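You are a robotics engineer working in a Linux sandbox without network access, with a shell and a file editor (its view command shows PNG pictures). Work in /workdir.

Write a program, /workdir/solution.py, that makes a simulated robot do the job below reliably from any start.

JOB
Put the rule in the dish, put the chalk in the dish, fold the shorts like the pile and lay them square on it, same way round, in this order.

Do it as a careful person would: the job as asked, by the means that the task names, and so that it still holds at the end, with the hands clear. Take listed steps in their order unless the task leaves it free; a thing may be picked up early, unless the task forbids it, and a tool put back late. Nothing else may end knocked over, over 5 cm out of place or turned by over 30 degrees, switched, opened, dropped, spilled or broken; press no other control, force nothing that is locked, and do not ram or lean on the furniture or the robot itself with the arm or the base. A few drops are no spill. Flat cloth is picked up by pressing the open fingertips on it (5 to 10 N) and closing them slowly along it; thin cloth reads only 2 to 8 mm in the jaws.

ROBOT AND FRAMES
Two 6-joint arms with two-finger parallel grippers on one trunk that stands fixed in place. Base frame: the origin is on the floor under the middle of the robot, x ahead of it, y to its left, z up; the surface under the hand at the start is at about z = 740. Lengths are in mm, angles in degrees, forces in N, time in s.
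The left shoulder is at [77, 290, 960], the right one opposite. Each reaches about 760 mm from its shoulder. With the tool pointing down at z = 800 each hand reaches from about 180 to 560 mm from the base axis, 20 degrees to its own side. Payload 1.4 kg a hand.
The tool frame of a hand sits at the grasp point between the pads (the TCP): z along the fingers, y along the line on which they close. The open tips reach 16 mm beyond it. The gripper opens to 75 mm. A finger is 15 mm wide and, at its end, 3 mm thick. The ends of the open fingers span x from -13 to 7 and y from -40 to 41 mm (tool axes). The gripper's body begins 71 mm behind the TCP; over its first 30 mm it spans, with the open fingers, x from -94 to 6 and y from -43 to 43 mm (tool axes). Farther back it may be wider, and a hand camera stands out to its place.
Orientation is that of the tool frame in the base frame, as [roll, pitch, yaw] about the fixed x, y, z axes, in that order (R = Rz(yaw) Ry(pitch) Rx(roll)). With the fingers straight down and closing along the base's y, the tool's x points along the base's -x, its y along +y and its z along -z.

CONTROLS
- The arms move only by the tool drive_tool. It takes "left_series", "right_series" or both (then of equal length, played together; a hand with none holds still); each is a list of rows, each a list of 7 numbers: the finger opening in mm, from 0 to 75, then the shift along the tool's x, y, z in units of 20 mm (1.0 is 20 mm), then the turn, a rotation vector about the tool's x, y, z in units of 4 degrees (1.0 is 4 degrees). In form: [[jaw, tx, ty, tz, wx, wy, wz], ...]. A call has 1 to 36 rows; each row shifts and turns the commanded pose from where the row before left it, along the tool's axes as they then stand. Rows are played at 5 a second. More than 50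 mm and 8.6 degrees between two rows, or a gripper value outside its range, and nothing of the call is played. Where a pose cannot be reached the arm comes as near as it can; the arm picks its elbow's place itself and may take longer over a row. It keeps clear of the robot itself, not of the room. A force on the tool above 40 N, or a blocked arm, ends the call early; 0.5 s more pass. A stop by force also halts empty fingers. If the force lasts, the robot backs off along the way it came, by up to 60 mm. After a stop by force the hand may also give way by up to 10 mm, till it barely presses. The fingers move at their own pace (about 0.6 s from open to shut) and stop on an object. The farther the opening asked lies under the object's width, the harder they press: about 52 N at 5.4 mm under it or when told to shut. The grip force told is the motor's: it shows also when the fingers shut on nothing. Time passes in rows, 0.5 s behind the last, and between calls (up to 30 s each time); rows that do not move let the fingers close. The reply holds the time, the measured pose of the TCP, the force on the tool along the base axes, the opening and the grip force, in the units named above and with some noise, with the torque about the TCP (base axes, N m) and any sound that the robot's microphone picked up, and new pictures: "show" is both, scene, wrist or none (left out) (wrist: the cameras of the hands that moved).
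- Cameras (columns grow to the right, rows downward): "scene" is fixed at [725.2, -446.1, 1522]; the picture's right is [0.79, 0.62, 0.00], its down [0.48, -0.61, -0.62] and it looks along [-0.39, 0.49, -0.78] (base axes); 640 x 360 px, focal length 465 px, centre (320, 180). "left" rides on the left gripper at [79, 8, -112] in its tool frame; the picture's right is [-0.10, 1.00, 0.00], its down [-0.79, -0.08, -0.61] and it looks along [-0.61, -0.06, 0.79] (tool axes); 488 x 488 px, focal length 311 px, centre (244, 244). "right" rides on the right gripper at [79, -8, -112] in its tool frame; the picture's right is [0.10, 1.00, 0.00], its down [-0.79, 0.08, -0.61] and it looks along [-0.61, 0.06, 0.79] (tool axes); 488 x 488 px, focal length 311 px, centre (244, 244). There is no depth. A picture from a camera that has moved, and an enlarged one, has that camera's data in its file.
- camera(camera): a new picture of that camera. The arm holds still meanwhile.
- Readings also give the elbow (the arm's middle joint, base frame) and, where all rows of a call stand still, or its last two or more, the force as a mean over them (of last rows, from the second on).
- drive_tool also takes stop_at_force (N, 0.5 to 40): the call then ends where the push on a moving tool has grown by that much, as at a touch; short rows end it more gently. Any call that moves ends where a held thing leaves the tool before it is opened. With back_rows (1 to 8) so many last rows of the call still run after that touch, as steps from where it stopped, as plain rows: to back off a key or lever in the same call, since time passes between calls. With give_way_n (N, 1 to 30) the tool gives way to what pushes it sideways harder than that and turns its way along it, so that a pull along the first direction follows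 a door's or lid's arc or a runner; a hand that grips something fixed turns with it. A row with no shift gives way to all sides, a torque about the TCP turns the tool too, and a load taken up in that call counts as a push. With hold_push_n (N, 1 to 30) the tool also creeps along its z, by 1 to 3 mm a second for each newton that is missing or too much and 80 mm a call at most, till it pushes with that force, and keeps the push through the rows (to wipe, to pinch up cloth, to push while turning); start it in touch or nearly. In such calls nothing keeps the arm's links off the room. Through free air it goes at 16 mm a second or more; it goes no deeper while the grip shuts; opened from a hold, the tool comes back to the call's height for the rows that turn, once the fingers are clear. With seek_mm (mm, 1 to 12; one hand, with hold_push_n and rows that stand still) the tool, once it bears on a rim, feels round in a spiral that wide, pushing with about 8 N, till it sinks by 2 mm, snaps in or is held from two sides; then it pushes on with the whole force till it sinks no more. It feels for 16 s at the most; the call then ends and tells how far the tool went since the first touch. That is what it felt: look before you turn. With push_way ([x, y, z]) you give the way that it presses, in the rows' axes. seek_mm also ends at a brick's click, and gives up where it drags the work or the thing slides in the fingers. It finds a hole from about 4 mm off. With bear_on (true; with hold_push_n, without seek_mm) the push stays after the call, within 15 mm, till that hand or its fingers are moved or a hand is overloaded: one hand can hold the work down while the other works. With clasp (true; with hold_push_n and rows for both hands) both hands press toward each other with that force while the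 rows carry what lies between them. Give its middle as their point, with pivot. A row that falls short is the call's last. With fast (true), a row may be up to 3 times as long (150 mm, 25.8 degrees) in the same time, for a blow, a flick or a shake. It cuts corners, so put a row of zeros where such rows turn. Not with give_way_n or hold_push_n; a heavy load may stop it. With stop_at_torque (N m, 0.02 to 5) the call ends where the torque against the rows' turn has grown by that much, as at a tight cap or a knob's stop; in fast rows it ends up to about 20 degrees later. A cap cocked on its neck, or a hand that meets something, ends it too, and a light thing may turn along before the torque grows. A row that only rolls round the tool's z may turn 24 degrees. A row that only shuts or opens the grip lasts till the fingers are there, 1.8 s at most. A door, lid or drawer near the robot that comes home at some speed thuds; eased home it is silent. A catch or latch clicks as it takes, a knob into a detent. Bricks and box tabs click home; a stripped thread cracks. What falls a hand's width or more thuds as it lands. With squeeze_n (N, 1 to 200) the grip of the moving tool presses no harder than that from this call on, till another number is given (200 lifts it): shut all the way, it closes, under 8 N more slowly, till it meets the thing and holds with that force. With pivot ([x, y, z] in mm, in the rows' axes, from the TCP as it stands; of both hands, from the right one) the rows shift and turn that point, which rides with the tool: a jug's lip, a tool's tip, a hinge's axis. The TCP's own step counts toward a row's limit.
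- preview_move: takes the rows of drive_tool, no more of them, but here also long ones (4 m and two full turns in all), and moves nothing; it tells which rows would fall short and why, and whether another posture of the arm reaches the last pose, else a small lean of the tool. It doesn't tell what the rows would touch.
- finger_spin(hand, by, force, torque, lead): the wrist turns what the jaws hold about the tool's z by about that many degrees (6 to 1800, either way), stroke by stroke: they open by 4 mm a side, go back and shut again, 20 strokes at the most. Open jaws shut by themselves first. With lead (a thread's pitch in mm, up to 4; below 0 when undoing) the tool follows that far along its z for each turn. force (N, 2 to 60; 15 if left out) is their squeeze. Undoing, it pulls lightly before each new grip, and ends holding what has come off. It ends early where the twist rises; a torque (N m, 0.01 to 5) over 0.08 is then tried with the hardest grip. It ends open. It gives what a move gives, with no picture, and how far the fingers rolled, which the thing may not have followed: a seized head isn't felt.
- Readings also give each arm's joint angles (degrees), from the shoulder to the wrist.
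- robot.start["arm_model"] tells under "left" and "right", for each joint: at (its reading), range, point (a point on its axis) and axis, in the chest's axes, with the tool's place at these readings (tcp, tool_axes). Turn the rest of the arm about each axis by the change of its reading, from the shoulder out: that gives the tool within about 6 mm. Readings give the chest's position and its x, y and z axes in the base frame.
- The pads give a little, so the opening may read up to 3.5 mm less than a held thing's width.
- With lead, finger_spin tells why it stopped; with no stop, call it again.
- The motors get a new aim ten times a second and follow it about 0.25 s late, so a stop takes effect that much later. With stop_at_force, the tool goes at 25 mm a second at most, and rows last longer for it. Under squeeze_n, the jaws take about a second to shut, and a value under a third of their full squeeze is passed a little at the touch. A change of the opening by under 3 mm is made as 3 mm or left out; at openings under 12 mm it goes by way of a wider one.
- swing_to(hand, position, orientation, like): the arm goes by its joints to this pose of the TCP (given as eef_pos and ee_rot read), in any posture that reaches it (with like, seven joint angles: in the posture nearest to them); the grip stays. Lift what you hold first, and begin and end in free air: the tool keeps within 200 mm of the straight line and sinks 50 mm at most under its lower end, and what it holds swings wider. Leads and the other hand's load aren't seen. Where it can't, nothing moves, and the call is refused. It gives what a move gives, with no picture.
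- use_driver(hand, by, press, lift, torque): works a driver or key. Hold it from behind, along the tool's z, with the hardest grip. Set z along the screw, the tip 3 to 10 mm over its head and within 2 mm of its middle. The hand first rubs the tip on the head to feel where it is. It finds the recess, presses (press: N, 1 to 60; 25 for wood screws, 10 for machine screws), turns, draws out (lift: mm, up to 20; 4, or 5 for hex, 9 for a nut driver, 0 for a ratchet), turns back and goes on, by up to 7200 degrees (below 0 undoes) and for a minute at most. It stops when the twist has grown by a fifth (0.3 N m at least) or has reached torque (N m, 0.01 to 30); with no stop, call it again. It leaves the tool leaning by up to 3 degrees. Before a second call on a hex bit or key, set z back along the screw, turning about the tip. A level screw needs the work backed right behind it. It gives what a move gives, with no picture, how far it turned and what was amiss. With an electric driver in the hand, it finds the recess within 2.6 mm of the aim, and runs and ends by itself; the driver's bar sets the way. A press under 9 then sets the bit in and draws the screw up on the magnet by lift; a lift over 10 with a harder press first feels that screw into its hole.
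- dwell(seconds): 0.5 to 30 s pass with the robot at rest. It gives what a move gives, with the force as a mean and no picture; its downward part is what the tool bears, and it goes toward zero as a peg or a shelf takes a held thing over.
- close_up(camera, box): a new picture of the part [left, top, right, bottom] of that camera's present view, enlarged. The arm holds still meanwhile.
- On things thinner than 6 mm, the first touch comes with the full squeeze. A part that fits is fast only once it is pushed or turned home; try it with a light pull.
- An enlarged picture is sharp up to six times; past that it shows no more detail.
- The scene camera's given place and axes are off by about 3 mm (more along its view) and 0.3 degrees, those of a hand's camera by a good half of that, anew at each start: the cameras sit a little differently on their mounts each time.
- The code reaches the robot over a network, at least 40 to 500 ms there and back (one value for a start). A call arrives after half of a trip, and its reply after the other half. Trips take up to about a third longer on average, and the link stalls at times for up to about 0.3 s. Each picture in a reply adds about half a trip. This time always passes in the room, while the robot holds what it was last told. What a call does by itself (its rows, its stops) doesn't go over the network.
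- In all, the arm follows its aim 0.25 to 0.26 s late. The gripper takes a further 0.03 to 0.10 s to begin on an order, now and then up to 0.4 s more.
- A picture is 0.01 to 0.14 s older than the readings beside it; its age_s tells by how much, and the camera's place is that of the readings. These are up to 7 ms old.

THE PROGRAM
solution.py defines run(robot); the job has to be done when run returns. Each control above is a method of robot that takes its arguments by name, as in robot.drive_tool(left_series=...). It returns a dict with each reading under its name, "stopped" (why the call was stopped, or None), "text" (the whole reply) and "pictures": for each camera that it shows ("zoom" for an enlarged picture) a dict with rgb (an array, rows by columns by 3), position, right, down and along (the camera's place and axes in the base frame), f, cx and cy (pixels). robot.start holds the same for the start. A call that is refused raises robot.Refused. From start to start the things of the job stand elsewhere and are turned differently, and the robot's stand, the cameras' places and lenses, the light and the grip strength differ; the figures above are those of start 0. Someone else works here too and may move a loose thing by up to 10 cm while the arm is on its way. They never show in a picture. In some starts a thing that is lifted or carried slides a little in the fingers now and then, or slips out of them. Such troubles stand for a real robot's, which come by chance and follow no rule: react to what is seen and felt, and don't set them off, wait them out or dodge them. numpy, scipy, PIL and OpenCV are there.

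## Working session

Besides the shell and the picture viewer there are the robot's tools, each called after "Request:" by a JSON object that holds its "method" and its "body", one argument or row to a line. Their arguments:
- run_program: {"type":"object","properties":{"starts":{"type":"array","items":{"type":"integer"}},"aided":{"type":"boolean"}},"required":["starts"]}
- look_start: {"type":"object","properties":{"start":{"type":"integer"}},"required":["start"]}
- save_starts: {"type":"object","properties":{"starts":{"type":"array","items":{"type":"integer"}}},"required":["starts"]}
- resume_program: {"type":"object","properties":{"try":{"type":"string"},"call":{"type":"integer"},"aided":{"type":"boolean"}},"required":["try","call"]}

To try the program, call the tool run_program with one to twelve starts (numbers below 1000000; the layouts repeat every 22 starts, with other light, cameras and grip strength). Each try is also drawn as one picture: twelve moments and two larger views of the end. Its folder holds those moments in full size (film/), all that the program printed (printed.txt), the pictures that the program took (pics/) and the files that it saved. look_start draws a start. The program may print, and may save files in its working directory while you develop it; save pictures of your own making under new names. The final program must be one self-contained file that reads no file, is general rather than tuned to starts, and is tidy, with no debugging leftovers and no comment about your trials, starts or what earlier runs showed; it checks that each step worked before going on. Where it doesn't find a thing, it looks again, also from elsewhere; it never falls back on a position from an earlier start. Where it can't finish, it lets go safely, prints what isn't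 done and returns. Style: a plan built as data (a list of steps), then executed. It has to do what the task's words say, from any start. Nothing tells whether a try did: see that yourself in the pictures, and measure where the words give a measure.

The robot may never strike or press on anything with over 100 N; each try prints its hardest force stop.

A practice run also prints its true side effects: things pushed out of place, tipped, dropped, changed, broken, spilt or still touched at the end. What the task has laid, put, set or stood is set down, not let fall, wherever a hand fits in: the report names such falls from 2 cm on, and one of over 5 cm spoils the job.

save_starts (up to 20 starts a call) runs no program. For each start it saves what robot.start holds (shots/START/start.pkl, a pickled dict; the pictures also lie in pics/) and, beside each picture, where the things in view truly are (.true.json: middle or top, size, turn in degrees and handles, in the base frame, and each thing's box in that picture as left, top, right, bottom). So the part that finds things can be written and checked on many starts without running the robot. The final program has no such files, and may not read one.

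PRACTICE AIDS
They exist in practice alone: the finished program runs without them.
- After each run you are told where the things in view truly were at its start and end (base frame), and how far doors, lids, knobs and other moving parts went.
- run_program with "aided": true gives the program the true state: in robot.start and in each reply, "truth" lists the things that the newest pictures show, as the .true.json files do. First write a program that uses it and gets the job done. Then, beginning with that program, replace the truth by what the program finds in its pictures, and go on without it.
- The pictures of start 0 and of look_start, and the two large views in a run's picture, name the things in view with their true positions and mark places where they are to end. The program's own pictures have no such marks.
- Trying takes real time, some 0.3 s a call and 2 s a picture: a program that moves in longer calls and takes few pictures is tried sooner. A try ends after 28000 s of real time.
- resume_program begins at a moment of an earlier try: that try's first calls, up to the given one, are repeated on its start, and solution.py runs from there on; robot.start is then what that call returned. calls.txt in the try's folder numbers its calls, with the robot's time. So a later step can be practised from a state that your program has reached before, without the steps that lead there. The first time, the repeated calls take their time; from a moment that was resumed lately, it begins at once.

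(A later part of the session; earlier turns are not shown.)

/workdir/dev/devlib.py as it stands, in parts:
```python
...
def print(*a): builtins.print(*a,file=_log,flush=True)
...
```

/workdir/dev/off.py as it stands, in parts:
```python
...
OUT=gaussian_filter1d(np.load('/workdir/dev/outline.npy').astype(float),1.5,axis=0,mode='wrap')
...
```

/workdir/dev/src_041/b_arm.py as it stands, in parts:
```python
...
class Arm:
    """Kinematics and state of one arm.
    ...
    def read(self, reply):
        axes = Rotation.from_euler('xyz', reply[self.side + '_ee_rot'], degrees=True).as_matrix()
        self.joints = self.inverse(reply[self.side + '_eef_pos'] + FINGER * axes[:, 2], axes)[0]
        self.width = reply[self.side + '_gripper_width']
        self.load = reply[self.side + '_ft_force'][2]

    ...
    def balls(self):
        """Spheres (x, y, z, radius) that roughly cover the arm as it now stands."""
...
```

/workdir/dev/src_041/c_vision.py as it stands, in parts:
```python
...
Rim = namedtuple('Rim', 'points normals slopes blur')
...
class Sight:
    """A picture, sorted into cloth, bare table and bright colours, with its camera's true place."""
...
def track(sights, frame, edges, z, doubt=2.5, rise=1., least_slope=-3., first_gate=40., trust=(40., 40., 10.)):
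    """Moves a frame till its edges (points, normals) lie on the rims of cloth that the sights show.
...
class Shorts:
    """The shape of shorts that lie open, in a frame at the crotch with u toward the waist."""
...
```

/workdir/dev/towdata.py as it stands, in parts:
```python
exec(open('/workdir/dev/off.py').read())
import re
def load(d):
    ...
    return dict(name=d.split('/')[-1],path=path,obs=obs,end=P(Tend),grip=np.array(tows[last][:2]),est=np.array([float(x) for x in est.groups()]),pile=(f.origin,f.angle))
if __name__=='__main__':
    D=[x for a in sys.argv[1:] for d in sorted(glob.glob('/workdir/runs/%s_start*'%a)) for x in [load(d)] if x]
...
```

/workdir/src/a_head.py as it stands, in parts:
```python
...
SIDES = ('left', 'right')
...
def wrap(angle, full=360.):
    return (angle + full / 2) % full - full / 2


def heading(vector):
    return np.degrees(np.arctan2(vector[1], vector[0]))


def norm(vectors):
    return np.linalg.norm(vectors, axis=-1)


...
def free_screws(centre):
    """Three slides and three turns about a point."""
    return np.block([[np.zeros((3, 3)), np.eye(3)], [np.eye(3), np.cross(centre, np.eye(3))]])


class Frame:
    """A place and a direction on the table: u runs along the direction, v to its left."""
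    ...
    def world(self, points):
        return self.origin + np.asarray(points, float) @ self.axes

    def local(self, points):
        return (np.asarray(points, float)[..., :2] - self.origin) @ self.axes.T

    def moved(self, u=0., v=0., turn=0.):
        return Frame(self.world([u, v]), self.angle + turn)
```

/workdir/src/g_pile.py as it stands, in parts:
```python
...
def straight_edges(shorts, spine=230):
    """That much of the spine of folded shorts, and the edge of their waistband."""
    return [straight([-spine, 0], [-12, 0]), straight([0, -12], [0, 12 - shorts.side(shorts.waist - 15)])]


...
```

View /workdir/view/s.png

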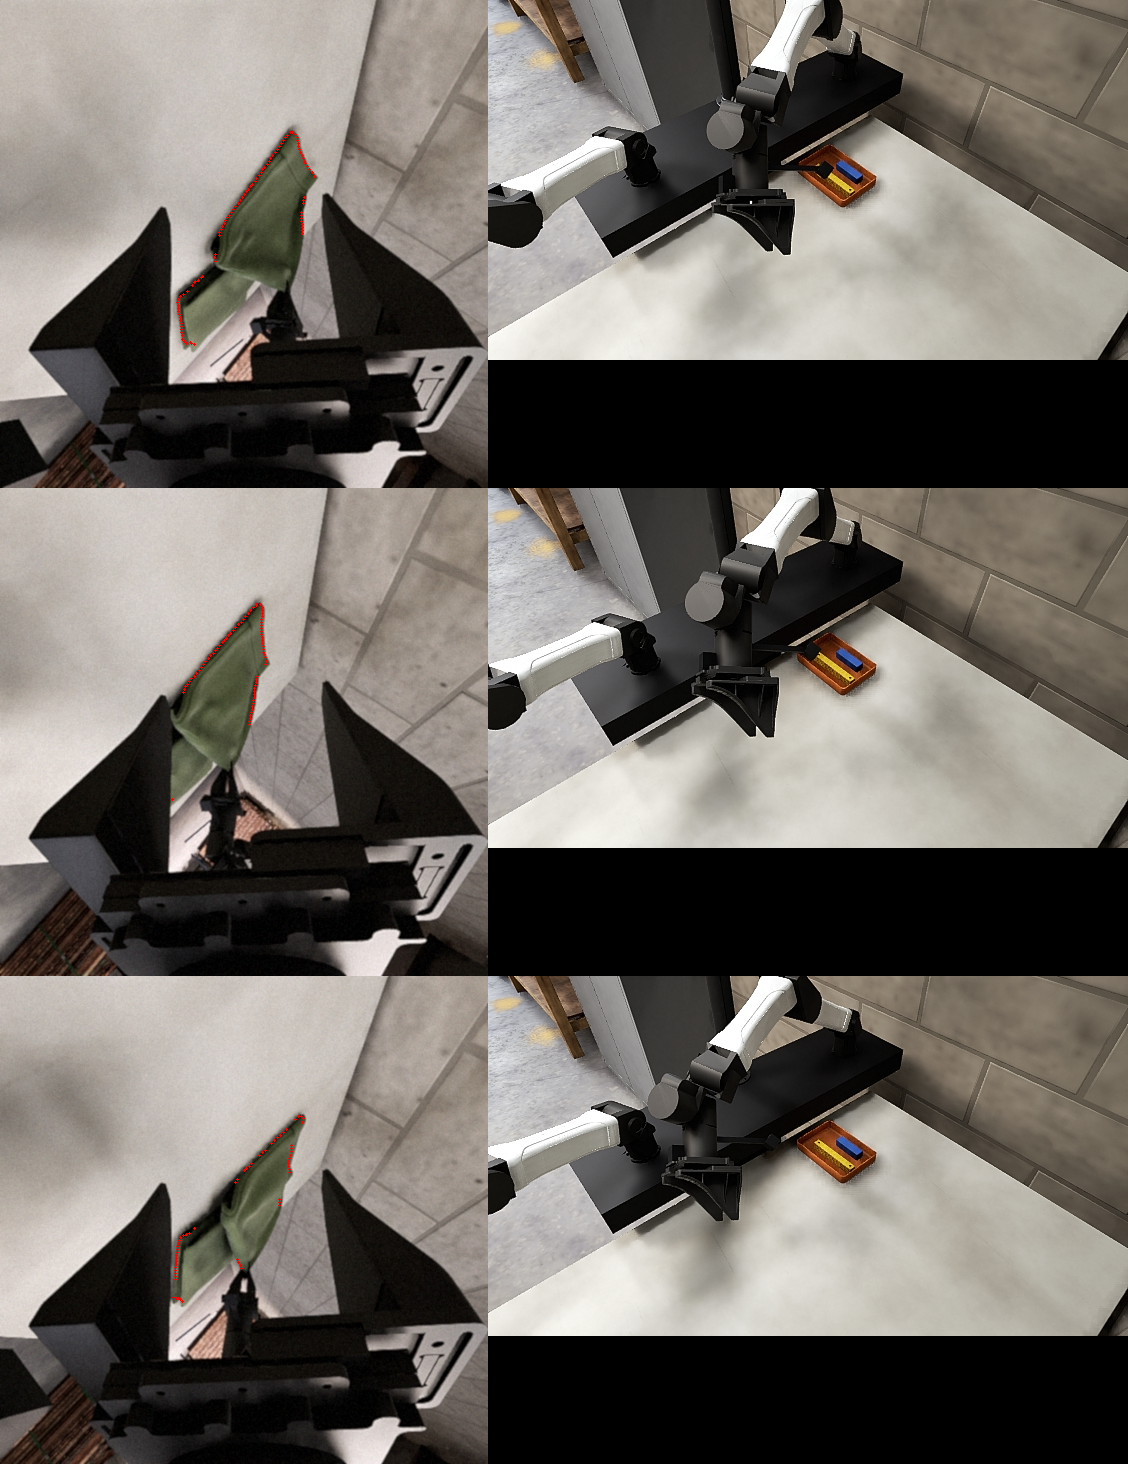

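```bash
cd /workdir; cat > dev/t38.py <<'EOF'
import sys; args=sys.argv[1:]; 
exec(open('/workdir/dev/towdata.py').read().split("if __name__")[0])
class H:
    error=np.zeros(6)
    def camera_chain(s,p): return free_screws(p),np.zeros(6)
OUTD=[]
for d in sorted(sum([glob.glob('/workdir/runs/%s_start*'%a) for a in args],[])):
    x=load(d)
    if not x: continue
    txt=open(d+'/my.txt').read(); L=pickle.load(open(d+'/log.pkl','rb')); arms={s:Arm(L[0][2],s) for s in SIDES}
    tows=[int(m) for m in re.findall(r'tow (\d+) grip',txt)]; tr=[int(m) for m in re.findall(r'track (\d+) ',txt)]; W=[]
    for i in [t for t in tows if t in tr]:
        r=[c[2] for c in L[:i+1] if 'left_eef_pos' in c[2]][-1]
        for a in arms.values(): a.read(r)
        S=[]
        for k in (i-1,i):
            for c,p in L[k][2].get('pictures',{}).items():
                s=Sight(p,H(),np.vstack([a.balls() for a in arms.values()])); s.place,s.axes=p['true_place'],p['true_axes']
                S.append((c,s.place,tuple(s.rim(749,0.))))
        W.append(S)
    x['watch']=W; OUTD.append(x)
pickle.dump(OUTD,open('/workdir/dev/watch.pkl','wb')); print(len(OUTD))
EOF
python3 dev/t38.py 040 041 042
cat > dev/t39.py <<'EOF'
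exec(open('/workdir/dev/off.py').read())
D=pickle.load(open('/workdir/dev/watch.pkl','rb')); SH=Shorts(OUT+[400,-200])
class S:
    def __init__(s,r): s.r=Rim(*r)
    def rim(s,z,doubt): return s.r._replace(blur=np.sqrt(s.r.blur**2+(doubt*s.r.slopes)**2),points=s.r.points-(z-749)*s.r.slopes[:,None]*s.r.normals)
def dense(p):
    s=np.r_[0,np.cumsum(norm(np.diff(p[:,:2],axis=0)))]; n=max(int(s[-1]/6),2); t=np.linspace(0,s[-1],n+1); return np.c_[[np.interp(t,s,p[:,i]) for i in range(3)]].T
def sim(p,a,sl):
    for x,y in zip(p,p[1:]):
        w=np.interp(-x[1],[65,165],[0,1]); w2=np.interp(-y[1],[65,165],[0,1])
        a+=np.degrees(norm((y-x)[:2])*np.sin(np.radians(wrap(heading(y-x)-(a+sl+180+8.5))))/238)-8*(w2-w)
    return a
def replay(d,trust=(8,40,5),rise=3.,doubt=4.,spine=150,z=749,gate=40,up=.5,body=0,shift=0):
    f=Frame(*d['pile']); g=d['grip']; sl=heading(-g); E=[]; a=None
    for (i,P,_),W in zip(d['obs'],d['watch']):
        tip=d['path'][i]; true=heading(P[4]-tip[:2])-sl
        a=true if a is None else sim(dense(d['path'][j:i+1]),a,sl); j=i; pred=a
        drawn=max(tip[2]-50,0)*up
        fr=Frame(f.world(tip[:2]),a+f.angle).moved(*g*(drawn/norm(g)-1)).moved(turn=sl+body).moved(u=-shift); diag=Frame([0,0],sl)
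        edges=[(diag.local(p)+[shift,0],diag.local(n)) for p,n in straight_edges(SH,spine)]
        fr,sd,_=track([S(w[2]) for w in W],fr,edges,z,doubt=doubt,rise=rise,trust=trust,first_gate=gate)
        a=heading(f.local(fr.moved(u=shift).origin)-tip[:2])-sl; E.append((a-true,pred-true,(norm(P[4]-tip[:2])-norm(g)),tip[2],sd[1]))
    end=sim(dense(d['path'][j:]),a,sl)-(heading(d['end'][4]-d['path'][-1,:2])-sl)
    return np.array(E),end
def test(**k):
    R=[replay(d,**k) for d in D]; l=np.array([r[0][-3:,0] for r in R]); e=np.array([r[1] for r in R])
    print(k,'last3 mean',l.mean(0).round(2).tolist(),'sd',l.std(0).round(2).tolist(),'max',abs(l).max(0),'end %.2f+-%.2f max %.1f'%(e.mean(),e.std(),abs(e).max())); return R
if __name__=='__main__':
    R=test()
    A=np.vstack([r[0] for r in R]); print([(h,A[abs(A[:,3]-h)<8,2].mean().round(1),A[abs(A[:,3]-h)<8,2].std().round(1)) for h in (28,45,60,75,90)])
    test(trust=(8,10,3)); test(trust=(8,10,3),rise=6.); test(trust=(6,8,3),rise=6.); test(trust=(6,8,3),rise=6.,gate=25); test(trust=(6,8,3),rise=6.,spine=110)
    test(trust=(6,8,3),rise=6.,spine=200); test(trust=(6,6,2),rise=6.); test(trust=(6,8,3),rise=10.); test(trust=(6,8,3),rise=6.,up=.3); test(trust=(6,8,3),rise=6.,up=.1); test(trust=(6,8,3),rise=6.,z=753)
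    test(trust=(6,8,1.6),rise=6.,shift=200); test(trust=(6,10,2),rise=6.,shift=360)
EOF
python3 dev/t39.py
```

```text
34
{} last3 mean [0.16, -0.01, -0.82] sd [0.86, 1.15, 1.01] max [1.8 5.2 4.4] end -0.28+-1.83 max 5.7
[(28, np.float64(-6.4), np.float64(4.2)), (45, np.float64(-12.3), np.float64(3.9)), (60, np.float64(-13.1), np.float64(6.2)), (75, np.float64(-18.6), np.float64(7.6)), (90, np.float64(-26.8), np.float64(6.9))]
{'trust': (8, 10, 3)} last3 mean [0.31, 0.15, 0.07] sd [0.89, 1.19, 1.27] max [2.4 4.5 4.7] end 0.24+-1.59 max 3.7
{'trust': (8, 10, 3), 'rise': 6.0} last3 mean [0.46, 0.24, 0.25] sd [1.05, 1.35, 1.42] max [3.4 5.  5. ] end 0.34+-1.60 max 3.8
{'trust': (6, 8, 3), 'rise': 6.0} last3 mean [0.63, 0.39, 0.48] sd [1.28, 1.58, 1.63] max [4.7 5.6 5.5] end 0.47+-1.62 max 4.0
{'trust': (6, 8, 3), 'rise': 6.0, 'gate': 25} last3 mean [0.64, 0.4, 0.49] sd [1.29, 1.59, 1.64] max [4.8 5.6 5.6] end 0.48+-1.62 max 4.0
{'trust': (6, 8, 3), 'rise': 6.0, 'spine': 110} last3 mean [0.66, 0.38, 0.46] sd [1.3, 1.59, 1.64] max [4.8 5.6 5.5] end 0.46+-1.62 max 4.0
{'trust': (6, 8, 3), 'rise': 6.0, 'spine': 200} last3 mean [0.63, 0.44, 0.54] sd [1.27, 1.57, 1.64] max [4.8 5.6 5.6] end 0.50+-1.63 max 4.0
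{'trust': (6, 6, 2), 'rise': 6.0} last3 mean [0.72, 0.58, 0.76] sd [1.6, 1.92, 1.94] max [6.  6.2 6.1] end 0.62+-1.71 max 4.5
{'trust': (6, 8, 3), 'rise': 10.0} last3 mean [0.85, 0.55, 0.67] sd [1.57, 1.83, 1.82] max [6.2 6.2 6. ] end 0.58+-1.66 max 4.2
{'trust': (6, 8, 3), 'rise': 6.0, 'up': 0.3} last3 mean [0.92, 0.66, 0.73] sd [1.45, 1.66, 1.67] max [5.8 6.  5.8] end 0.61+-1.60 max 4.3
{'trust': (6, 8, 3), 'rise': 6.0, 'up': 0.1} last3 mean [1.25, 0.98, 1.01] sd [1.79, 1.92, 1.87] max [8.4 7.8 7.3] end 0.77+-1.62 max 4.6
{'trust': (6, 8, 3), 'rise': 6.0, 'z': 753} last3 mean [0.94, 0.74, 0.87] sd [1.35, 1.62, 1.68] max [5.3 6.  5.8] end 0.69+-1.63 max 4.3
{'trust': (6, 8, 1.6), 'rise': 6.0, 'shift': 200} last3 mean [0.56, 0.29, 0.29] sd [1.16, 1.42, 1.46] max [3.9 5.3 5.3] end 0.36+-1.58 max 3.8
{'trust': (6, 10, 2), 'rise': 6.0, 'shift': 360} last3 mean [0.4, 0.11, -0.12] sd [0.92, 1.13, 1.16] max [2.6 4.6 4.5] end 0.13+-1.57 max 3.8
```

```bash
cd /workdir && ls src dev && wc -l src/*.py && cat src/f_cloth.py
```

```text
dev:
F.npy
ct.py
devlib.py
e1.py
e10.py
e11.py
e12.py
e13.py
e14.py
e15.py
e16.py
e17.py
e18.py
e19.py
e2.py
e20.py
e21.py
e22.py
e23.py
e3.py
e4.py
e5.py
e6.py
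e7.py
e8.py
e9.py
fin.py
kin.py
layouts.pkl
lib.py
mk.sh
off.py
ol.py
ortho.py
outline.npy
outline2.npy
p1.py
poses.pkl
poses2.pkl
pv.py
r1.py
s1.py
s2.py
score.py
sheet.py
src_037
src_039
src_040
src_041
sum.sh
t1.py
t10.py
t11.py
t12.py
t13.py
t14.py
t15.py
t16.py
t17.py
t18.py
t19.py
t2.py
t20.py
t21.py
t22.py
t23.py
t24.py
t25.py
t26.py
t27.py
t3.py
t30.py
t31.py
t32.py
t33.py
t34.py
t35.py
t36.py
t37.py
t38.py
t39.py
t4.py
t5.py
t6.py
t7.py
t8.py
t9.py
tl.py
tow2.py
towdata.py
towfit.py
tows.pkl
truepose.py
views.pkl
watch.pkl

src:
a_head.py
b_arm.py
c_vision.py
d_hands.py
e_things.py
f_cloth.py
g_pile.py
h_plan.py
  124 src/a_head.py
  175 src/b_arm.py
  252 src/c_vision.py
  106 src/d_hands.py
  188 src/e_things.py
  225 src/f_cloth.py
  124 src/g_pile.py
   43 src/h_plan.py
 1237 total
# ---------------------------------------------------------------- folding

# A place of the left side seam, how far the hand is turned there, and where that part of the shorts lies.
Grip = namedtuple('Grip', 'along yaw frame')


def pinch(hands, side, force, highest):
    """Presses the open fingertips on cloth, unless they land on something higher, and closes them along it."""
    hands.touch(side, force)
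    if hands.pose(side).tip[2] > highest:
        return False
    hands.grip(side, 0, 5, squeeze_n=20, **hands.pressing(side, force))
    return hands.holds(side)


def carry(hands, stations, step):
    """Moves hands that hold cloth through stations (a pose for each), and makes sure that they still do."""
    sides = list(stations[0])
    for pace in (step, step / 2, step / 2):
        stopped = hands.move({side: [station[side] for station in stations] for side in sides}, pace)
        if not all(hands.holds(side, .3) for side in sides):
            raise Failed('the cloth has slipped out of the fingers')
        if not stopped:
            return
        gaps = [sum(norm(station[side].tip - hands.pose(side).tip) for side in sides) for station in stations]
        stations = stations[np.argmin(gaps):]
    raise Failed('the cloth is held back')


def stroke(hands, start, shift):
    """Slides cloth by pressing the open fingertips of the left hand on it, from the frame start on."""
    pose = hands.arms['left'].reach(raised(start.origin, TABLE + 6), start.angle, 10, jaw=75, level=20.)
    hands.travel(left=backed(pose, 30, 70))
    hands.settle(left=backed(pose, 0, 12))
    hands.touch('left', 8)
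    goal = hands.pose('left').tip[:2] + shift
    for _ in range(4):
        rest = goal - hands.pose('left').tip[:2]
        if rest @ shift < 3 * norm(shift):
            break
        pose = hands.aimed('left')
        hands.move(dict(left=[pose._replace(tip=pose.tip + raised(rest, 0))]), 6., **hands.pressing('left', 8))
    hands.move(dict(left=[backed(hands.pose('left'), 0, 5), backed(hands.pose('left'), 0, 70)]), 15.)


def seam_place(job, side, inset=0.):
    """The frame at the place of the left side seam that a hand is to take, or that far within."""
    along, yaw, frame = job.grips[side]
    return frame.moved(along, job.shorts.side(along), yaw).moved(v=-inset)


def locate_grip(job, side, sights, off):
    """Fits a grip to its corner of the shorts, which is off by about that much, and keeps it in the hand's reach."""
    shorts, frame = job.shorts, job.grips[side].frame
    best = dict(left=shorts.hem + 55, right=shorts.waist - 72)[side]
    near = norm(shorts.points - [best, shorts.side(best)]) < 150
    frame = track(sights, frame, [(shorts.points[near], shorts.normals[near])], TABLE + 4, first_gate=off + 15,
                  trust=(off, off, off / 6))[0]
    for along, yaw in product(np.arange(best, 0, -4 * np.sign(best)), (0, 10, 20)):
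        job.grips[side] = Grip(along, yaw, frame)
        place = seam_place(job, side, 10)
        lean = job.hands.arms[side].lean(raised(place.origin, TABLE + 18), place.angle, 30, -2,
                                         level=30., floor=TABLE + 28)
        if lean and lean[1] <= 0:
            return


def gap_to_dish(job):
    """How far the dish stands from the place of the left hand."""
    corners = np.array([[1, 1], [1, -1], [-1, -1], [-1, 1]]) * [DISH.length / 2, DISH.width / 2]
    rim = job.places[DISH].world(np.linspace(corners, np.roll(corners, 1, 0), 40).reshape(-1, 2))
    rim = seam_place(job, 'left').local(rim)
    return rim[np.abs(rim[:, 0]) < 25, 1].min(initial=np.inf)


def make_room(job):
    """Finds the shorts anew, and slides them till both hands can get at their left side seam."""
    hands, shorts = job.hands, job.shorts
    hands.park('left')
    for _ in range(7):
        sights = look_at_corners(hands, job.frame.world(shorts.points))
        job.frame = track(sights, job.frame, [(shorts.points, shorts.normals)], TABLE + 4, first_gate=110)[0]
        job.places[DISH] = spot(sights, DISH) or job.places[DISH]
        for side in SIDES:
            job.grips[side] = Grip(0., 0., job.frame)
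            locate_grip(job, side, sights, 30.)
        too_far, gap = shorts.waist - 112 - job.grips['right'].along, gap_to_dish(job)
        if too_far > 0:
            stroke(hands, job.frame.moved(-30, 75), -min(.6 * too_far + 10, 80) * job.frame.u)
        elif gap < FINGER_ROOM:
            stroke(hands, seam_place(job, 'left', 62), (gap - FINGER_ROOM - 12) * job.frame.v)
        else:
            return
    raise Failed('the hands find no room at the side of the shorts')


def take_edge(job, side, pitch):
    """Pinches up the left side seam. Tells how much cloth there is between the grip and the middle line."""
    hands = job.hands
    for opening, depth in EDGE_BITES:
        def above():
            place = seam_place(job, side, depth - opening / 2)
            return hands.arms[side].reach(raised(place.origin, TABLE + 18), place.angle, pitch, -2, opening,
                                          level=30., floor=TABLE + 28)

        hands.travel(**{side: backed(above(), 30, 70, 75)})
        locate_grip(job, side, hands.look(side), 12.)
        hands.settle(**{side: above()})
        if pinch(hands, side, 7, TABLE + 14):
            hands.move({side: [backed(hands.aimed(side), 0, 25)]}, rest=2)
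            if hands.holds(side, 1.5):
                return job.shorts.side(job.grips[side].along) - depth
        hands.grip(side, opening)
        hands.withdraw(side)
    raise Failed(f'the {side} hand gets no hold of the shorts')


def fold_lengthwise(job):
    """Lays the left half over the right half, by its side seam."""
    hands, shorts = job.hands, job.shorts
    span = {side: take_edge(job, side, pitch) for side, pitch in zip(SIDES, (-5, 30))}
    slack = dict(left=(-8, -1, 0), right=(12, -8, 0))

    def grips(frame, places, left_roll, *right_lean):
        """The poses of both hands, at places (shift along the seam, v, height) in a frame."""
        tips = {side: raised(frame.world([job.grips[side].along + u, v]), TABLE + height)
                for side, (u, v, height) in places.items()}
        return {side: hands.arms[side].reach(tips[side], frame.angle + yaw, pitch, roll, short=100)
                for side, (yaw, pitch, roll) in zip(SIDES, ((0, 2, left_roll), right_lean))}

    def lifted(out, up, slope):
        """Both grips in one plane of that slope, the left one at these parts of its span."""
        way = np.array([0, np.cos(np.radians(slope)), np.sin(np.radians(slope))])
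        return {side: span['left'] * np.array([0, out, up]) - (span['left'] - span[side]) * way for side in SIDES}

    def over(part):
        """That part of the way from above the middle line down to the right side seam."""
        arc = (1 + .4 * part * (1 - part)) * np.array([0, -part, 1 - part])
        return {side: (span[side] - 8) * arc + part * np.array(slack[side]) + 20 * UP for side in SIDES}

    # Lifting the seam slides the shorts to the left, where the left hand can follow them down again.
    # The right hand is turned outward meanwhile, so that the seam cannot catch on its camera.
    goal = Frame(*FOLDING_PLACE)
    midway = Frame((job.frame.origin + goal.origin) / 2, (job.frame.angle + goal.angle) / 2)
    carry(hands, [grips(job.frame, lifted(1, .36, 20), -10, 18, 30, 0),
                  grips(midway, lifted(.85, .71, 45), -35, 24, 30, 0),
                  grips(goal, lifted(.63, .95, 62), -50, 28, 30, 0)], 30.)
    carry(hands, [grips(goal, over(part), -65, 28, 30, -5) for part in (0, .25, .5)], 25.)
    job.frame = track(hands.look(*SIDES, 'scene'), goal, [shorts.right_half()], TABLE + 4, first_gate=70)[0]
    carry(hands, [grips(job.frame, over(.75), -64, 24, 32, -15), grips(job.frame, over(1), -62, 20, 36, -25)], 15.)
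    landing = grips(job.frame, over(1), -62, job.grips['right'].yaw + 4, 40, -25)
    hands.settle(**landing)

    # The strip that was in the jaws stands up: the open fingers stroke it outward and flat.
    opened = {side: Pose(raised(pose.tip[:2], TABLE + 26 + 15 * abs(pose.axes[2, 1])), pose.axes, 30)
              for side, pose in landing.items()}
    hands.settle(**opened)
    hands.move({side: [pose._replace(tip=pose.tip + raised(-out * job.frame.v, up)) for out, up in ((70, 0), (80, 30))]
                for side, pose in opened.items()}, 12.)
    hands.withdraw(*SIDES)
    hands.park(*SIDES)


def locate_halved(job):
    """Finds where the halved shorts lie, and makes sure that they are halved."""
    hands, shorts = job.hands, job.shorts
    sights = []
    for side, target, offset in (('right', [-120, -260], [60, 0]), ('right', [220, -170], [-120, -20]),
                                 ('left', [180, -20], [-100, 20]), ('left', [-100, -40], [40, 20])):
        sights += hands.look_at(side, raised(job.frame.world(target), TABLE), raised(offset @ job.frame.axes, 340))
        if target[0] * (side == 'right' or -1) > 0:
            hands.park(side)
    job.frame = track(sights, job.frame, [shorts.right_half()], TABLE + 4, first_gate=90)[0]
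    outline = next((job.frame.local(patch) for patch in patches(sights, TABLE + 8)
                    if job.frame.local(patch.mean(0))[1] > -shorts.width), np.zeros((1, 2)))
    box = np.array([outline.min(0), outline.max(0)])
    if np.abs(box - [[shorts.hem, -shorts.width], [shorts.waist, 0]]).max() > 50:
        raise Failed('the shorts do not lie folded in half')


def make_way(job):
    """Slides the halved shorts away from the pile, if they lie too near it to be towed onto it."""
    lack = TOW_ROOM + job.frame.local(job.pile.frame.origin)[1]
    if lack > 0:
        stroke(job.hands, job.frame.moved(120, -60), (lack + 50) * job.frame.v)
        job.hands.park('left')
        job.frame = job.frame.moved(0, .75 * (lack + 50), (lack + 50) / 10)
        locate_halved(job)


def fold_across(job):
    """Lifts the halved shorts by the crease till the legs hang, and lays them back on their legs."""
    hands, shorts, frame = job.hands, job.shorts, job.frame
    crease = shorts.waist - job.pile.length + TUNE['crease']
    legs = crease - shorts.hem
    places = dict(left=(crease + TUNE['skew'], TUNE['lv']), right=(crease - TUNE['skew'], 30 - shorts.side(crease)))
    pitch = dict(left=32, right=12)

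    def grips(ahead, height, roll, jaw=None):
        return {side: hands.arms[side].reach(raised(frame.moved(u=ahead).world(places[side]), TABLE + height),
                                             frame.angle - 87, pitch[side], roll + (roll == 0 and side == 'left') * TUNE['lr'], jaw, level=1 + 20 * (roll == 0))
                for side in SIDES}

    hands.travel(**grips(0, 90, 0, 75))
    hands.settle(**grips(0, 28, 0))
    for side in SIDES:
        for _ in range(3):
            if pinch(hands, side, 12, TABLE + 30):
                break
            hands.grip(side, 75)
            hands.settle(**{side: grips(0, 28, 0)[side]})
        else:
            raise Failed(f'the {side} hand gets no hold of the crease')
    carry(hands, [grips(ahead * legs, height * legs, roll)
                  for ahead, height, roll in ((.14, .3, 10), (.54, .7, 40), (.92, 1.06, 65))], 20.)
    carry(hands, [grips(ahead * legs, height * legs, roll)
                  for ahead, height, roll in ((.92, .93, 65), (.7, .75, 65), (.44, .5, 60), (.09, .14, 55))], 15.)
    hands.move(dict(left=[backed(hands.aimed('left'), 0, 5, 40)]), rest=3)
    hands.withdraw('left')
    # A first short pull takes up the slack for the tow.
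    pose = hands.aimed('right')
    carry(hands, [dict(right=pose._replace(tip=pose.tip + raised([-20, -20] @ frame.axes, 0)))], 15.)
    job.frame = frame.moved(shorts.waist - 25, -20)
```

```bash
cd /workdir && cat src/g_pile.py src/h_plan.py dev/e23.py dev/devlib.py dev/mk.sh
```

```text
# ---------------------------------------------------------------- the pile
# Folded shorts have their frame where spine and waistband meet; u and v point away from them.

Pile = namedtuple('Pile', 'frame length top outline')


def straight_edges(shorts, spine=230):
    """That much of the spine of folded shorts, and the edge of their waistband."""
    return [straight([-spine, 0], [-12, 0]), straight([0, -12], [0, 12 - shorts.side(shorts.waist - 15)])]


def measure_pile(job):
    """Finds the pile: where its top pair lies, which way round, and how long it is folded."""
    hands, height, sights = job.hands, TABLE + 24, []

    def outline():
        return next((patch for patch in patches(sights, height)
                     if job.frame.local(patch.mean(0))[1] < -job.shorts.width - 50), None)

    for target in ((430, -750), (430, -600), (620, -700), (280, -820)):
        sights += hands.look_at('right', raised(target, height), [-130, 30, 380])
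        if outline() is not None:
            break
    else:
        raise Failed('the pile is not to be seen')
    for way in np.array([[1, 1], [1, -1], [-1, -1], [-1, 1]]):
        corner = outline()[(outline() @ way).argmax()]
        sights += hands.look_at('right', raised(corner - 40 * way, height), raised([-60, 40] - 50 * way, 360))
    middle, _, angle = cv2.minAreaRect(outline().astype(np.float32))
    # The folded pair leaves one corner of its rectangle empty: beside the waistband, away from the spine.
    frame = min((Frame(middle, wrap(angle + turn)) for turn in range(0, 360, 90)),
                key=lambda frame: (frame.local(outline()) @ [1, -1]).max())
    if abs(wrap(frame.angle - job.frame.angle)) > 45:
        raise Failed('the pile is turned too far for the shorts to be laid on it the same way round')
    frame = frame.moved(*frame.local(outline()).max(0))
    for edge, offset in (([-130, -30], [-30, -100]), ([-30, -90], [-140, 0]), ([-40, -40], [-100, -90])):
        sights += hands.look_at('right', raised(frame.world(edge), height), raised(offset @ frame.axes, 330))
    frame, _, height = track(sights, frame, straight_edges(job.shorts), height - 4, rise=1.5, least_slope=.05)
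    local = frame.local(outline())
    job.pile = Pile(frame.moved(3, 6, 1.3), 3 - np.median(local[outward(local)[:, 0] < -.9, 0]), height + 11, outline())


def watch_folded(job, slant, sure):
    """Brings the frame of the towed shorts up to date. They swing more than they stretch along their diagonal."""
    hands, diagonal = job.hands, Frame([0, 0], slant)
    target, base = raised(job.frame.world([-50, -60]), TABLE), hands.arms['left'].base
    place = base + (target[:2] - base) * min(560 / norm(target[:2] - base), .9)
    sights = hands.look_at('left', target, raised(place - target[:2], 340)) + hands.look('scene')
    edges = [tuple(map(diagonal.local, edge)) for edge in straight_edges(job.shorts, 150)]
    job.frame = track(sights, job.frame.moved(turn=slant), edges, TABLE + 9, doubt=4., rise=3.,
                      trust=(sure, 40., 5.))[0].moved(turn=-slant)


def plan_tow(start, angle, grip, goal, base):
    """The way of a grip that tows folded shorts like a trailer into the goal frame: its points and their turn.

    grip is the place of the grip in the frame of the shorts.
    """
    corners = np.array([[0, 0], [-280, 0], [-280, -290], [0, -200]])
    climb = np.diff(np.interp(np.linspace(goal.local(start)[1], grip[1], 31), [-165, -65], [TRAILER_CLIMB, 0]))

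    def tow(choice):
        length, sways = choice[0] / 30, np.interp(np.linspace(0, 4, 30), range(5), choice[1:])
        turns = climb + np.degrees(length * np.sin(np.radians(sways)) / TRAILER_LENGTH)
        pulls = np.radians(angle + np.cumsum(turns) - turns / 2 + heading(grip) + TRAILER_SKEW + sways)
        return start + length * np.cumsum(np.c_[np.cos(pulls), np.sin(pulls)], axis=0), angle + np.cumsum(turns)

    def faults(choice):
        points, angles = tow(choice)
        misses = Frame(points[-1], angles[-1]).world(corners - grip) - goal.world(corners)
        u, v = goal.local(points).T
        foul = np.maximum(HEM_CLEARANCE - u, 0) * np.interp(v, [-70, -30, 10, 50], [0, 1, 1, 0])
        return np.r_[misses.ravel(), choice[1:] / 14, np.diff(choice[1:]) / 20, foul / 4,
                     np.maximum(norm(points - base) - TOW_REACH, 0) / 2]

    first = np.r_[norm(goal.world(grip) - start) + 1, np.zeros(5)]
    return tow(least_squares(faults, first, bounds=([0] + [-55] * 5, [2000] + [55] * 5), x_scale=10.).x)


def lay_on_pile(job):
    """Tows the folded shorts by the outer end of their crease up onto the pile."""
    hands, arm, pile = job.hands, job.hands.arms['right'], job.pile
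    grips = []
    slant = heading(-job.frame.local(hands.pose('right').tip))
    for _ in range(20):
        start, height = np.split(hands.pose('right').tip, [2])
        if norm(job.frame.origin - pile.frame.origin) > 110:
            watch_folded(job, slant, 8. if grips else 40.)
            if height < TABLE + 45 or not grips:
                grips.append(job.frame.local(start))
        slant = heading(-np.mean(grips, 0))
        grip = Frame([0, 0], slant).world([-norm(np.mean(grips, 0)) - 4, 0])
        angle = heading(job.frame.origin - start) - slant
        points, angles = plan_tow(start, angle, grip, pile.frame.moved(*TUNE['goal']), arm.base)
        pace = norm(points[1] - points[0])
        count = len(points) if pace * len(points) < 70 else int(min(70 / pace, len(points) / 2))
        print('   tow', hands.robot.n(), 'grip', grip, 'to go', round(pace * len(points)), 'angle', round(angles[count - 1], 1), 'end', round(angles[-1] - pile.frame.angle, 1))
        heights = np.interp(-pile.frame.local(points)[:, 1], [-190, -40, 120, 230],
                            [TABLE + 28, TABLE + 95, TABLE + 95, pile.top + 28])
        stations = [dict(right=arm.reach(raised(point, height), angle - 88, 12, 55, short=40, floor=height + 10, room=5))
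                    for point, angle, height in list(zip(points, angles, heights))[count - 1::-int(20 / pace) - 1][::-1]]
        carry(hands, stations, 22.)
        if count == len(points):
            hands.settle(**stations[-1])
        tip = hands.pose('right').tip
        drawn_up = max(tip[2] - TABLE - 50, 0) / 2      # lifted cloth spans less ground
        job.frame = Frame(tip[:2], angles[count - 1]).moved(*grip * (drawn_up / norm(grip) - 1))
        if count == len(points):
            break
    hands.move(dict(right=[backed(hands.aimed('right'), 0, 5, 40)]), rest=3)
    hands.withdraw('right')
    hands.park(*SIDES)


def locate_on_pile(job):
    """Finds the folded shorts on the pile: seen aslant across them, their edges hide those below."""
    pile, height, sights = job.pile, job.pile.top + 14, []
    for edge, offset in (([-130, -40], [0, -200]), ([-40, -100], [-200, 0]), ([-60, -60], [-170, -170])):
        sights += job.hands.look_at('right', raised(pile.frame.world(edge), height), raised(offset @ pile.frame.axes, 260))
    job.frame = track(sights, pile.frame, straight_edges(job.shorts), height, rise=3., least_slope=.6)[0]
    if np.abs(pile.frame.local(job.frame.origin)).max() > 35 or abs(job.frame.angle - pile.frame.angle) > 10:
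        raise Failed('the shorts do not lie square on the pile')


# ---------------------------------------------------------------- the plan

Step = namedtuple('Step', 'words action arguments', defaults=[()])

PLAN = [
    Step('look the table over', survey),
    Step('put the rule in the dish', put_in_dish, (RULE, True)),
    Step('put the chalk in the dish', put_in_dish, (CHALK, False)),
    Step('make room at the side of the shorts', make_room),
    Step('fold the shorts lengthwise', fold_lengthwise),
    Step('check that fold', locate_halved),
    Step('measure the pile', measure_pile),
    Step('make way for the tow', make_way),
    Step('fold the shorts across', fold_across),
    Step('lay the shorts on the pile', lay_on_pile),
    Step('check how they lie', locate_on_pile),
    Step('check the dish', check_dish),
]


def let_go(hands):
    """Sets down whatever is held, and takes the hands away."""
    for side in SIDES:
        try:
            if hands.holds(side):
                hands.touch(side, 4)
                hands.grip(side, min(hands.arms[side].width + 25, 75))
            if hands.pose(side).tip[2] < TABLE + 120:
                hands.withdraw(side)
        except (Failed, hands.robot.Refused) as trouble:
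            print(f'The {side} hand is not clear: {trouble}')


def run(robot):
    job = Job(robot)
    for index, step in enumerate(PLAN):
        try:
            step.action(job, *step.arguments)
        except (Failed, robot.Refused) as trouble:
            print(f'Stopped, because {trouble}. Not done: ' + '; '.join(step.words for step in PLAN[index:]) + '.')
            let_go(job.hands)
            return
    print('The job is done.')
TUNE = dict(skew=0, crease=6, goal=(0, -9, -2), lv=-40, lr=0)
def pile_truth(job):
    p = job.hands.robot.truth['pile1']; return Frame(p['centre'][:2], p['yaw'] + 90).moved(139, 158.5)
def ints(a): return np.round(a).astype(int).tolist()
def report2(job):
    t = job.hands.robot.truth['work shorts']; P = np.array(t['own_corners'] + [t['neck']]); f = Frame(P[4, :2], heading(P[4] - P[2]) - 90)
    print('S2 result', f, 'corners', ints(f.local(np.array(t['corners']))), 'own', ints(f.local(P[:4])), 'top', t['top_z'])
def report4(job, tag):
    t = job.hands.robot.truth['work shorts']; f = pile_truth(job); g = job.pile.frame; P = np.array(t['own_corners'] + [t['neck']])
    print(tag, 'corners', ints(f.local(np.array(t['corners']))), 'own', ints(f.local(P)), 'z', ints(P[:, 2]), 'top', t['top_z'], '| seen', g.local(job.frame.origin), round(job.frame.angle - g.angle, 1), 'pile est', f.local(g.origin), round(g.angle - f.angle, 1), round(job.pile.length))
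_stroke = stroke
def stroke(hands, start, shift):
    print('   need stroke', start, shift); _stroke(hands, start, shift)
def setup(v):
    if start_no() in (7, 11, 9, 40): TUNE.update(lr=4, skew=1)
    if start_no() in (4, 12, 19, 62): TUNE.update(lv=-55, skew=1)
def body(job):
    setup(variant('a')); print('TUNE', TUNE)
    for k in range(getattr(job, 'done', 0), len(PLAN)):
        step = PLAN[k]; name = step.action.__name__
        try: step.action(job, *step.arguments)
        finally:
            if name == 'locate_on_pile':
                job.hands.look_at('right', raised(job.pile.frame.world([-139, -158]), 780), [-40, 40, 400]); report4(job, 'LAID')
        job.done = k + 1
        if name in ('make_room', 'fold_lengthwise', 'fold_across'): snap(job, (480, -170, 750), 200)
        if name == 'lay_on_pile': snap(job, (*job.pile.frame.world([-130, -150]), 780), 200)
        if name == 'fold_lengthwise': report1(job)
        if name == 'fold_across': report2(job)
        print(name, job.frame, job.pile and job.pile[:3]); checkpoint(job, name)
import pickle, time, builtins, os, traceback, copy
_log=open('my.txt','a')
def print(*a): builtins.print(*a,file=_log,flush=True)
np.set_printoptions(precision=1,suppress=True,linewidth=200)
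class Log:
    def __init__(self, robot, base=0):
        self.robot = robot; self.start = robot.start; self.Refused = robot.Refused; self.base = base
        self.calls = [('start', {}, robot.start)]; self.last = robot.start; self.truth = {}; self.note(robot.start)
    def note(self, r):
        for t in r.get('truth', []): self.truth[t['name'] if t['name'] != 'folded shorts' else 'pile%d' % (t['centre'][2] > 756)] = t
    def __getattr__(self, name):
        f = getattr(self.robot, name)
        def call(**kw):
            t = time.time()
            r = f(**kw)
            r['real'] = time.time() - t
            self.calls.append((name, kw, r)); self.note(r)
            if 'left_eef_pos' in r: self.last = r
            if r.get('stopped') or 'out of reach' in r.get('text',''): print('  ! call', self.n(), r.get('stopped'), [l for l in r['text'].split('\n') if 'reach' in l])
            return r
        return call
    def n(self): return self.base + len(self.calls) - 1
    def save(self):
        pickle.dump(self.calls, open('log.pkl', 'wb'))
def variant(tag):
    for i in range(100):
        try:
            os.close(os.open(f'/tmp/variant_{tag}_{i}', os.O_CREAT | os.O_EXCL)); return i
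        except FileExistsError: pass
def start_no():
    return int(os.getcwd().split('start')[-1].split('_')[0])
Frame.__repr__ = lambda f: 'F(%.1f %.1f %.1f)' % (*f.origin, f.angle)
def _dump(o):
    if isinstance(o, dict): return ('dict', [(_dump(k), _dump(v)) for k, v in o.items()])
    if isinstance(o, list): return ('list', [_dump(v) for v in o])
    if isinstance(o, Thing): return ('thing', o.name)
    if isinstance(o, Pile): return ('pile', [_dump(v) for v in o])
    if isinstance(o, Grip): return ('grip', [_dump(v) for v in o])
    if isinstance(o, (Frame, Shorts, Arm, FixedCamera, Hands, Job)): return ('obj', type(o).__name__, _dump({k: v for k, v in vars(o).items() if k not in ('robot', 'sights')}))
    return ('raw', o)
def _load(d):
    if d[0] == 'dict': return {_load(k): _load(v) for k, v in d[1]}
    if d[0] == 'list': return [_load(v) for v in d[1]]
    if d[0] == 'thing': return dict(rule=RULE, chalk=CHALK, dish=DISH)[d[1]]
    if d[0] == 'pile': return Pile(*[_load(v) for v in d[1]])
    if d[0] == 'grip': return Grip(*[_load(v) for v in d[1]])
    if d[0] == 'obj':
        o = object.__new__(globals()[d[1]]); vars(o).update(_load(d[2])); return o
    return d[1]
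def checkpoint(job, tag):
    h = job.hands; h.grip('left', h.jaws['left'], 1); r = h.robot
    pickle.dump((r.n(), _dump(job), r.truth), open('state_%d.pkl' % round(r.last['clock'] * 10), 'wb'))
    print('== checkpoint', tag, 'call', r.n(), 'clock', r.last['clock'], 'real', round(time.time() - _t0))
_t0 = time.time()
def make_job(robot):
    if robot.start['clock'] < .05: return Job(Log(robot))
    import glob
    c = robot.start['clock']
    files = [f for f in glob.glob('/workdir/runs/*_start%d/state_*.pkl' % start_no()) if abs(int(f.split('_')[-1][:-4]) / 10 - c) < .16]
    f = sorted(files)[-1]; n, d, truth = pickle.load(open(f, 'rb')); job = _load(d)
    job.hands.robot = Log(robot, n); job.hands.robot.truth = {**truth, **job.hands.robot.truth}
    for a in job.hands.arms.values(): a.read(robot.start)
    print('resumed from', f); return job
def run(robot):
    job = make_job(robot)
    try: body(job)
    except Exception: print(traceback.format_exc()[-900:])
    finally: job.hands.robot.save()
def true_frame(job, name):
    t = job.hands.robot.truth.get(name)
    return t and Frame(t['centre'][:2], wrap(t['yaw'] + 90 * (t['size'][0] < t['size'][1]), 180))
def snap(job, centre=(450, -250, 780), half=330):
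    robot = job.hands.robot
    if not hasattr(snap, 'p'): snap.p = robot.camera(camera='scene')['pictures']['scene']
    p = snap.p; d = np.array(centre) - p['position']; z = d @ p['along']
    u, v, h = p['cx'] + p['f'] * (d @ p['right']) / z, p['cy'] + p['f'] * (d @ p['down']) / z, half * p['f'] / z
    h = min(h, 179); w = h * 16 / 9; u = np.clip(u, w, 640 - w); v = np.clip(v, h, 360 - h)
    return robot.close_up(camera='scene', box=[int(u - w), int(v - h), int(u + w), int(v + h)])
def truths(job):
    T = job.hands.robot.truth
    for k in ('work shorts', 'pile1'):
        t = T.get(k)
        if t: print('   T', k, {a: (np.round(b).astype(int).tolist() if a != 'yaw' else b) for a, b in t.items() if a in ('centre', 'size', 'yaw', 'own_corners', 'corners', 'neck', 'top_z')})
_look = Hands.look
def look(self, *cameras):
    sights = _look(self, *cameras)
    for s, c, call in zip(sights, cameras, self.robot.calls[-len(cameras):]): call[2]['pictures'][c].update(true_place=s.place, true_axes=s.axes)
    return sights
Hands.look = look
_play = Hands.play
def play(self, rows, **options):
    r = _play(self, rows, **options); self.robot.calls[-1][2]['true_tips'] = {s: (self.pose(s), self.aimed(s)) and (self.pose(s).tip, self.aimed(s).tip) for s in SIDES}; return r
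Hands.play = play
_track = track; _job = [None]
def track(sights, frame, *a, **k):
    r = _track(sights, frame, *a, **k); robot = _job[0].hands.robot; t = robot.truth.get('work shorts')
    print('   track', robot.n(), frame, '->', r[0], 'sd', r[1], 'z %.1f' % r[2], 'truth', t and r[0].local(np.array(t['own_corners'] + [t['neck']])).round().astype(int).tolist()); return r
_make_job = make_job
def make_job(robot):
    _job[0] = _make_job(robot); return _job[0]
def report1(job):
    c = np.array(job.hands.robot.truth['work shorts']['own_corners']); f = job.frame
    print('S1 result hem', f.local(c[0]) - f.local(c[1]), 'waist', f.local(c[3]) - f.local(c[2]), 'z', c[:, 2], 'top', job.hands.robot.truth['work shorts']['top_z'])
def report3(job):
    T = job.hands.robot.truth; t, p = T['work shorts'], T['pile1']; f = Frame(p['centre'][:2], p['yaw'] + 90).moved(139, 158.5)
    print('RESULT pile est', f.local(job.pile.frame.origin), round(job.pile.frame.angle - f.angle, 1), 'corners', f.local(np.array(t['corners'])).round().tolist(), 'own', f.local(np.array(t['own_corners'] + [t['neck']])).round().tolist(), 'top', t['top_z'])
#!/bin/bash
cd /workdir; rm -f /tmp/variant_*; cat src/*.py dev/devlib.py "$@" > solution.py; python3 -m py_compile solution.py; date
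```

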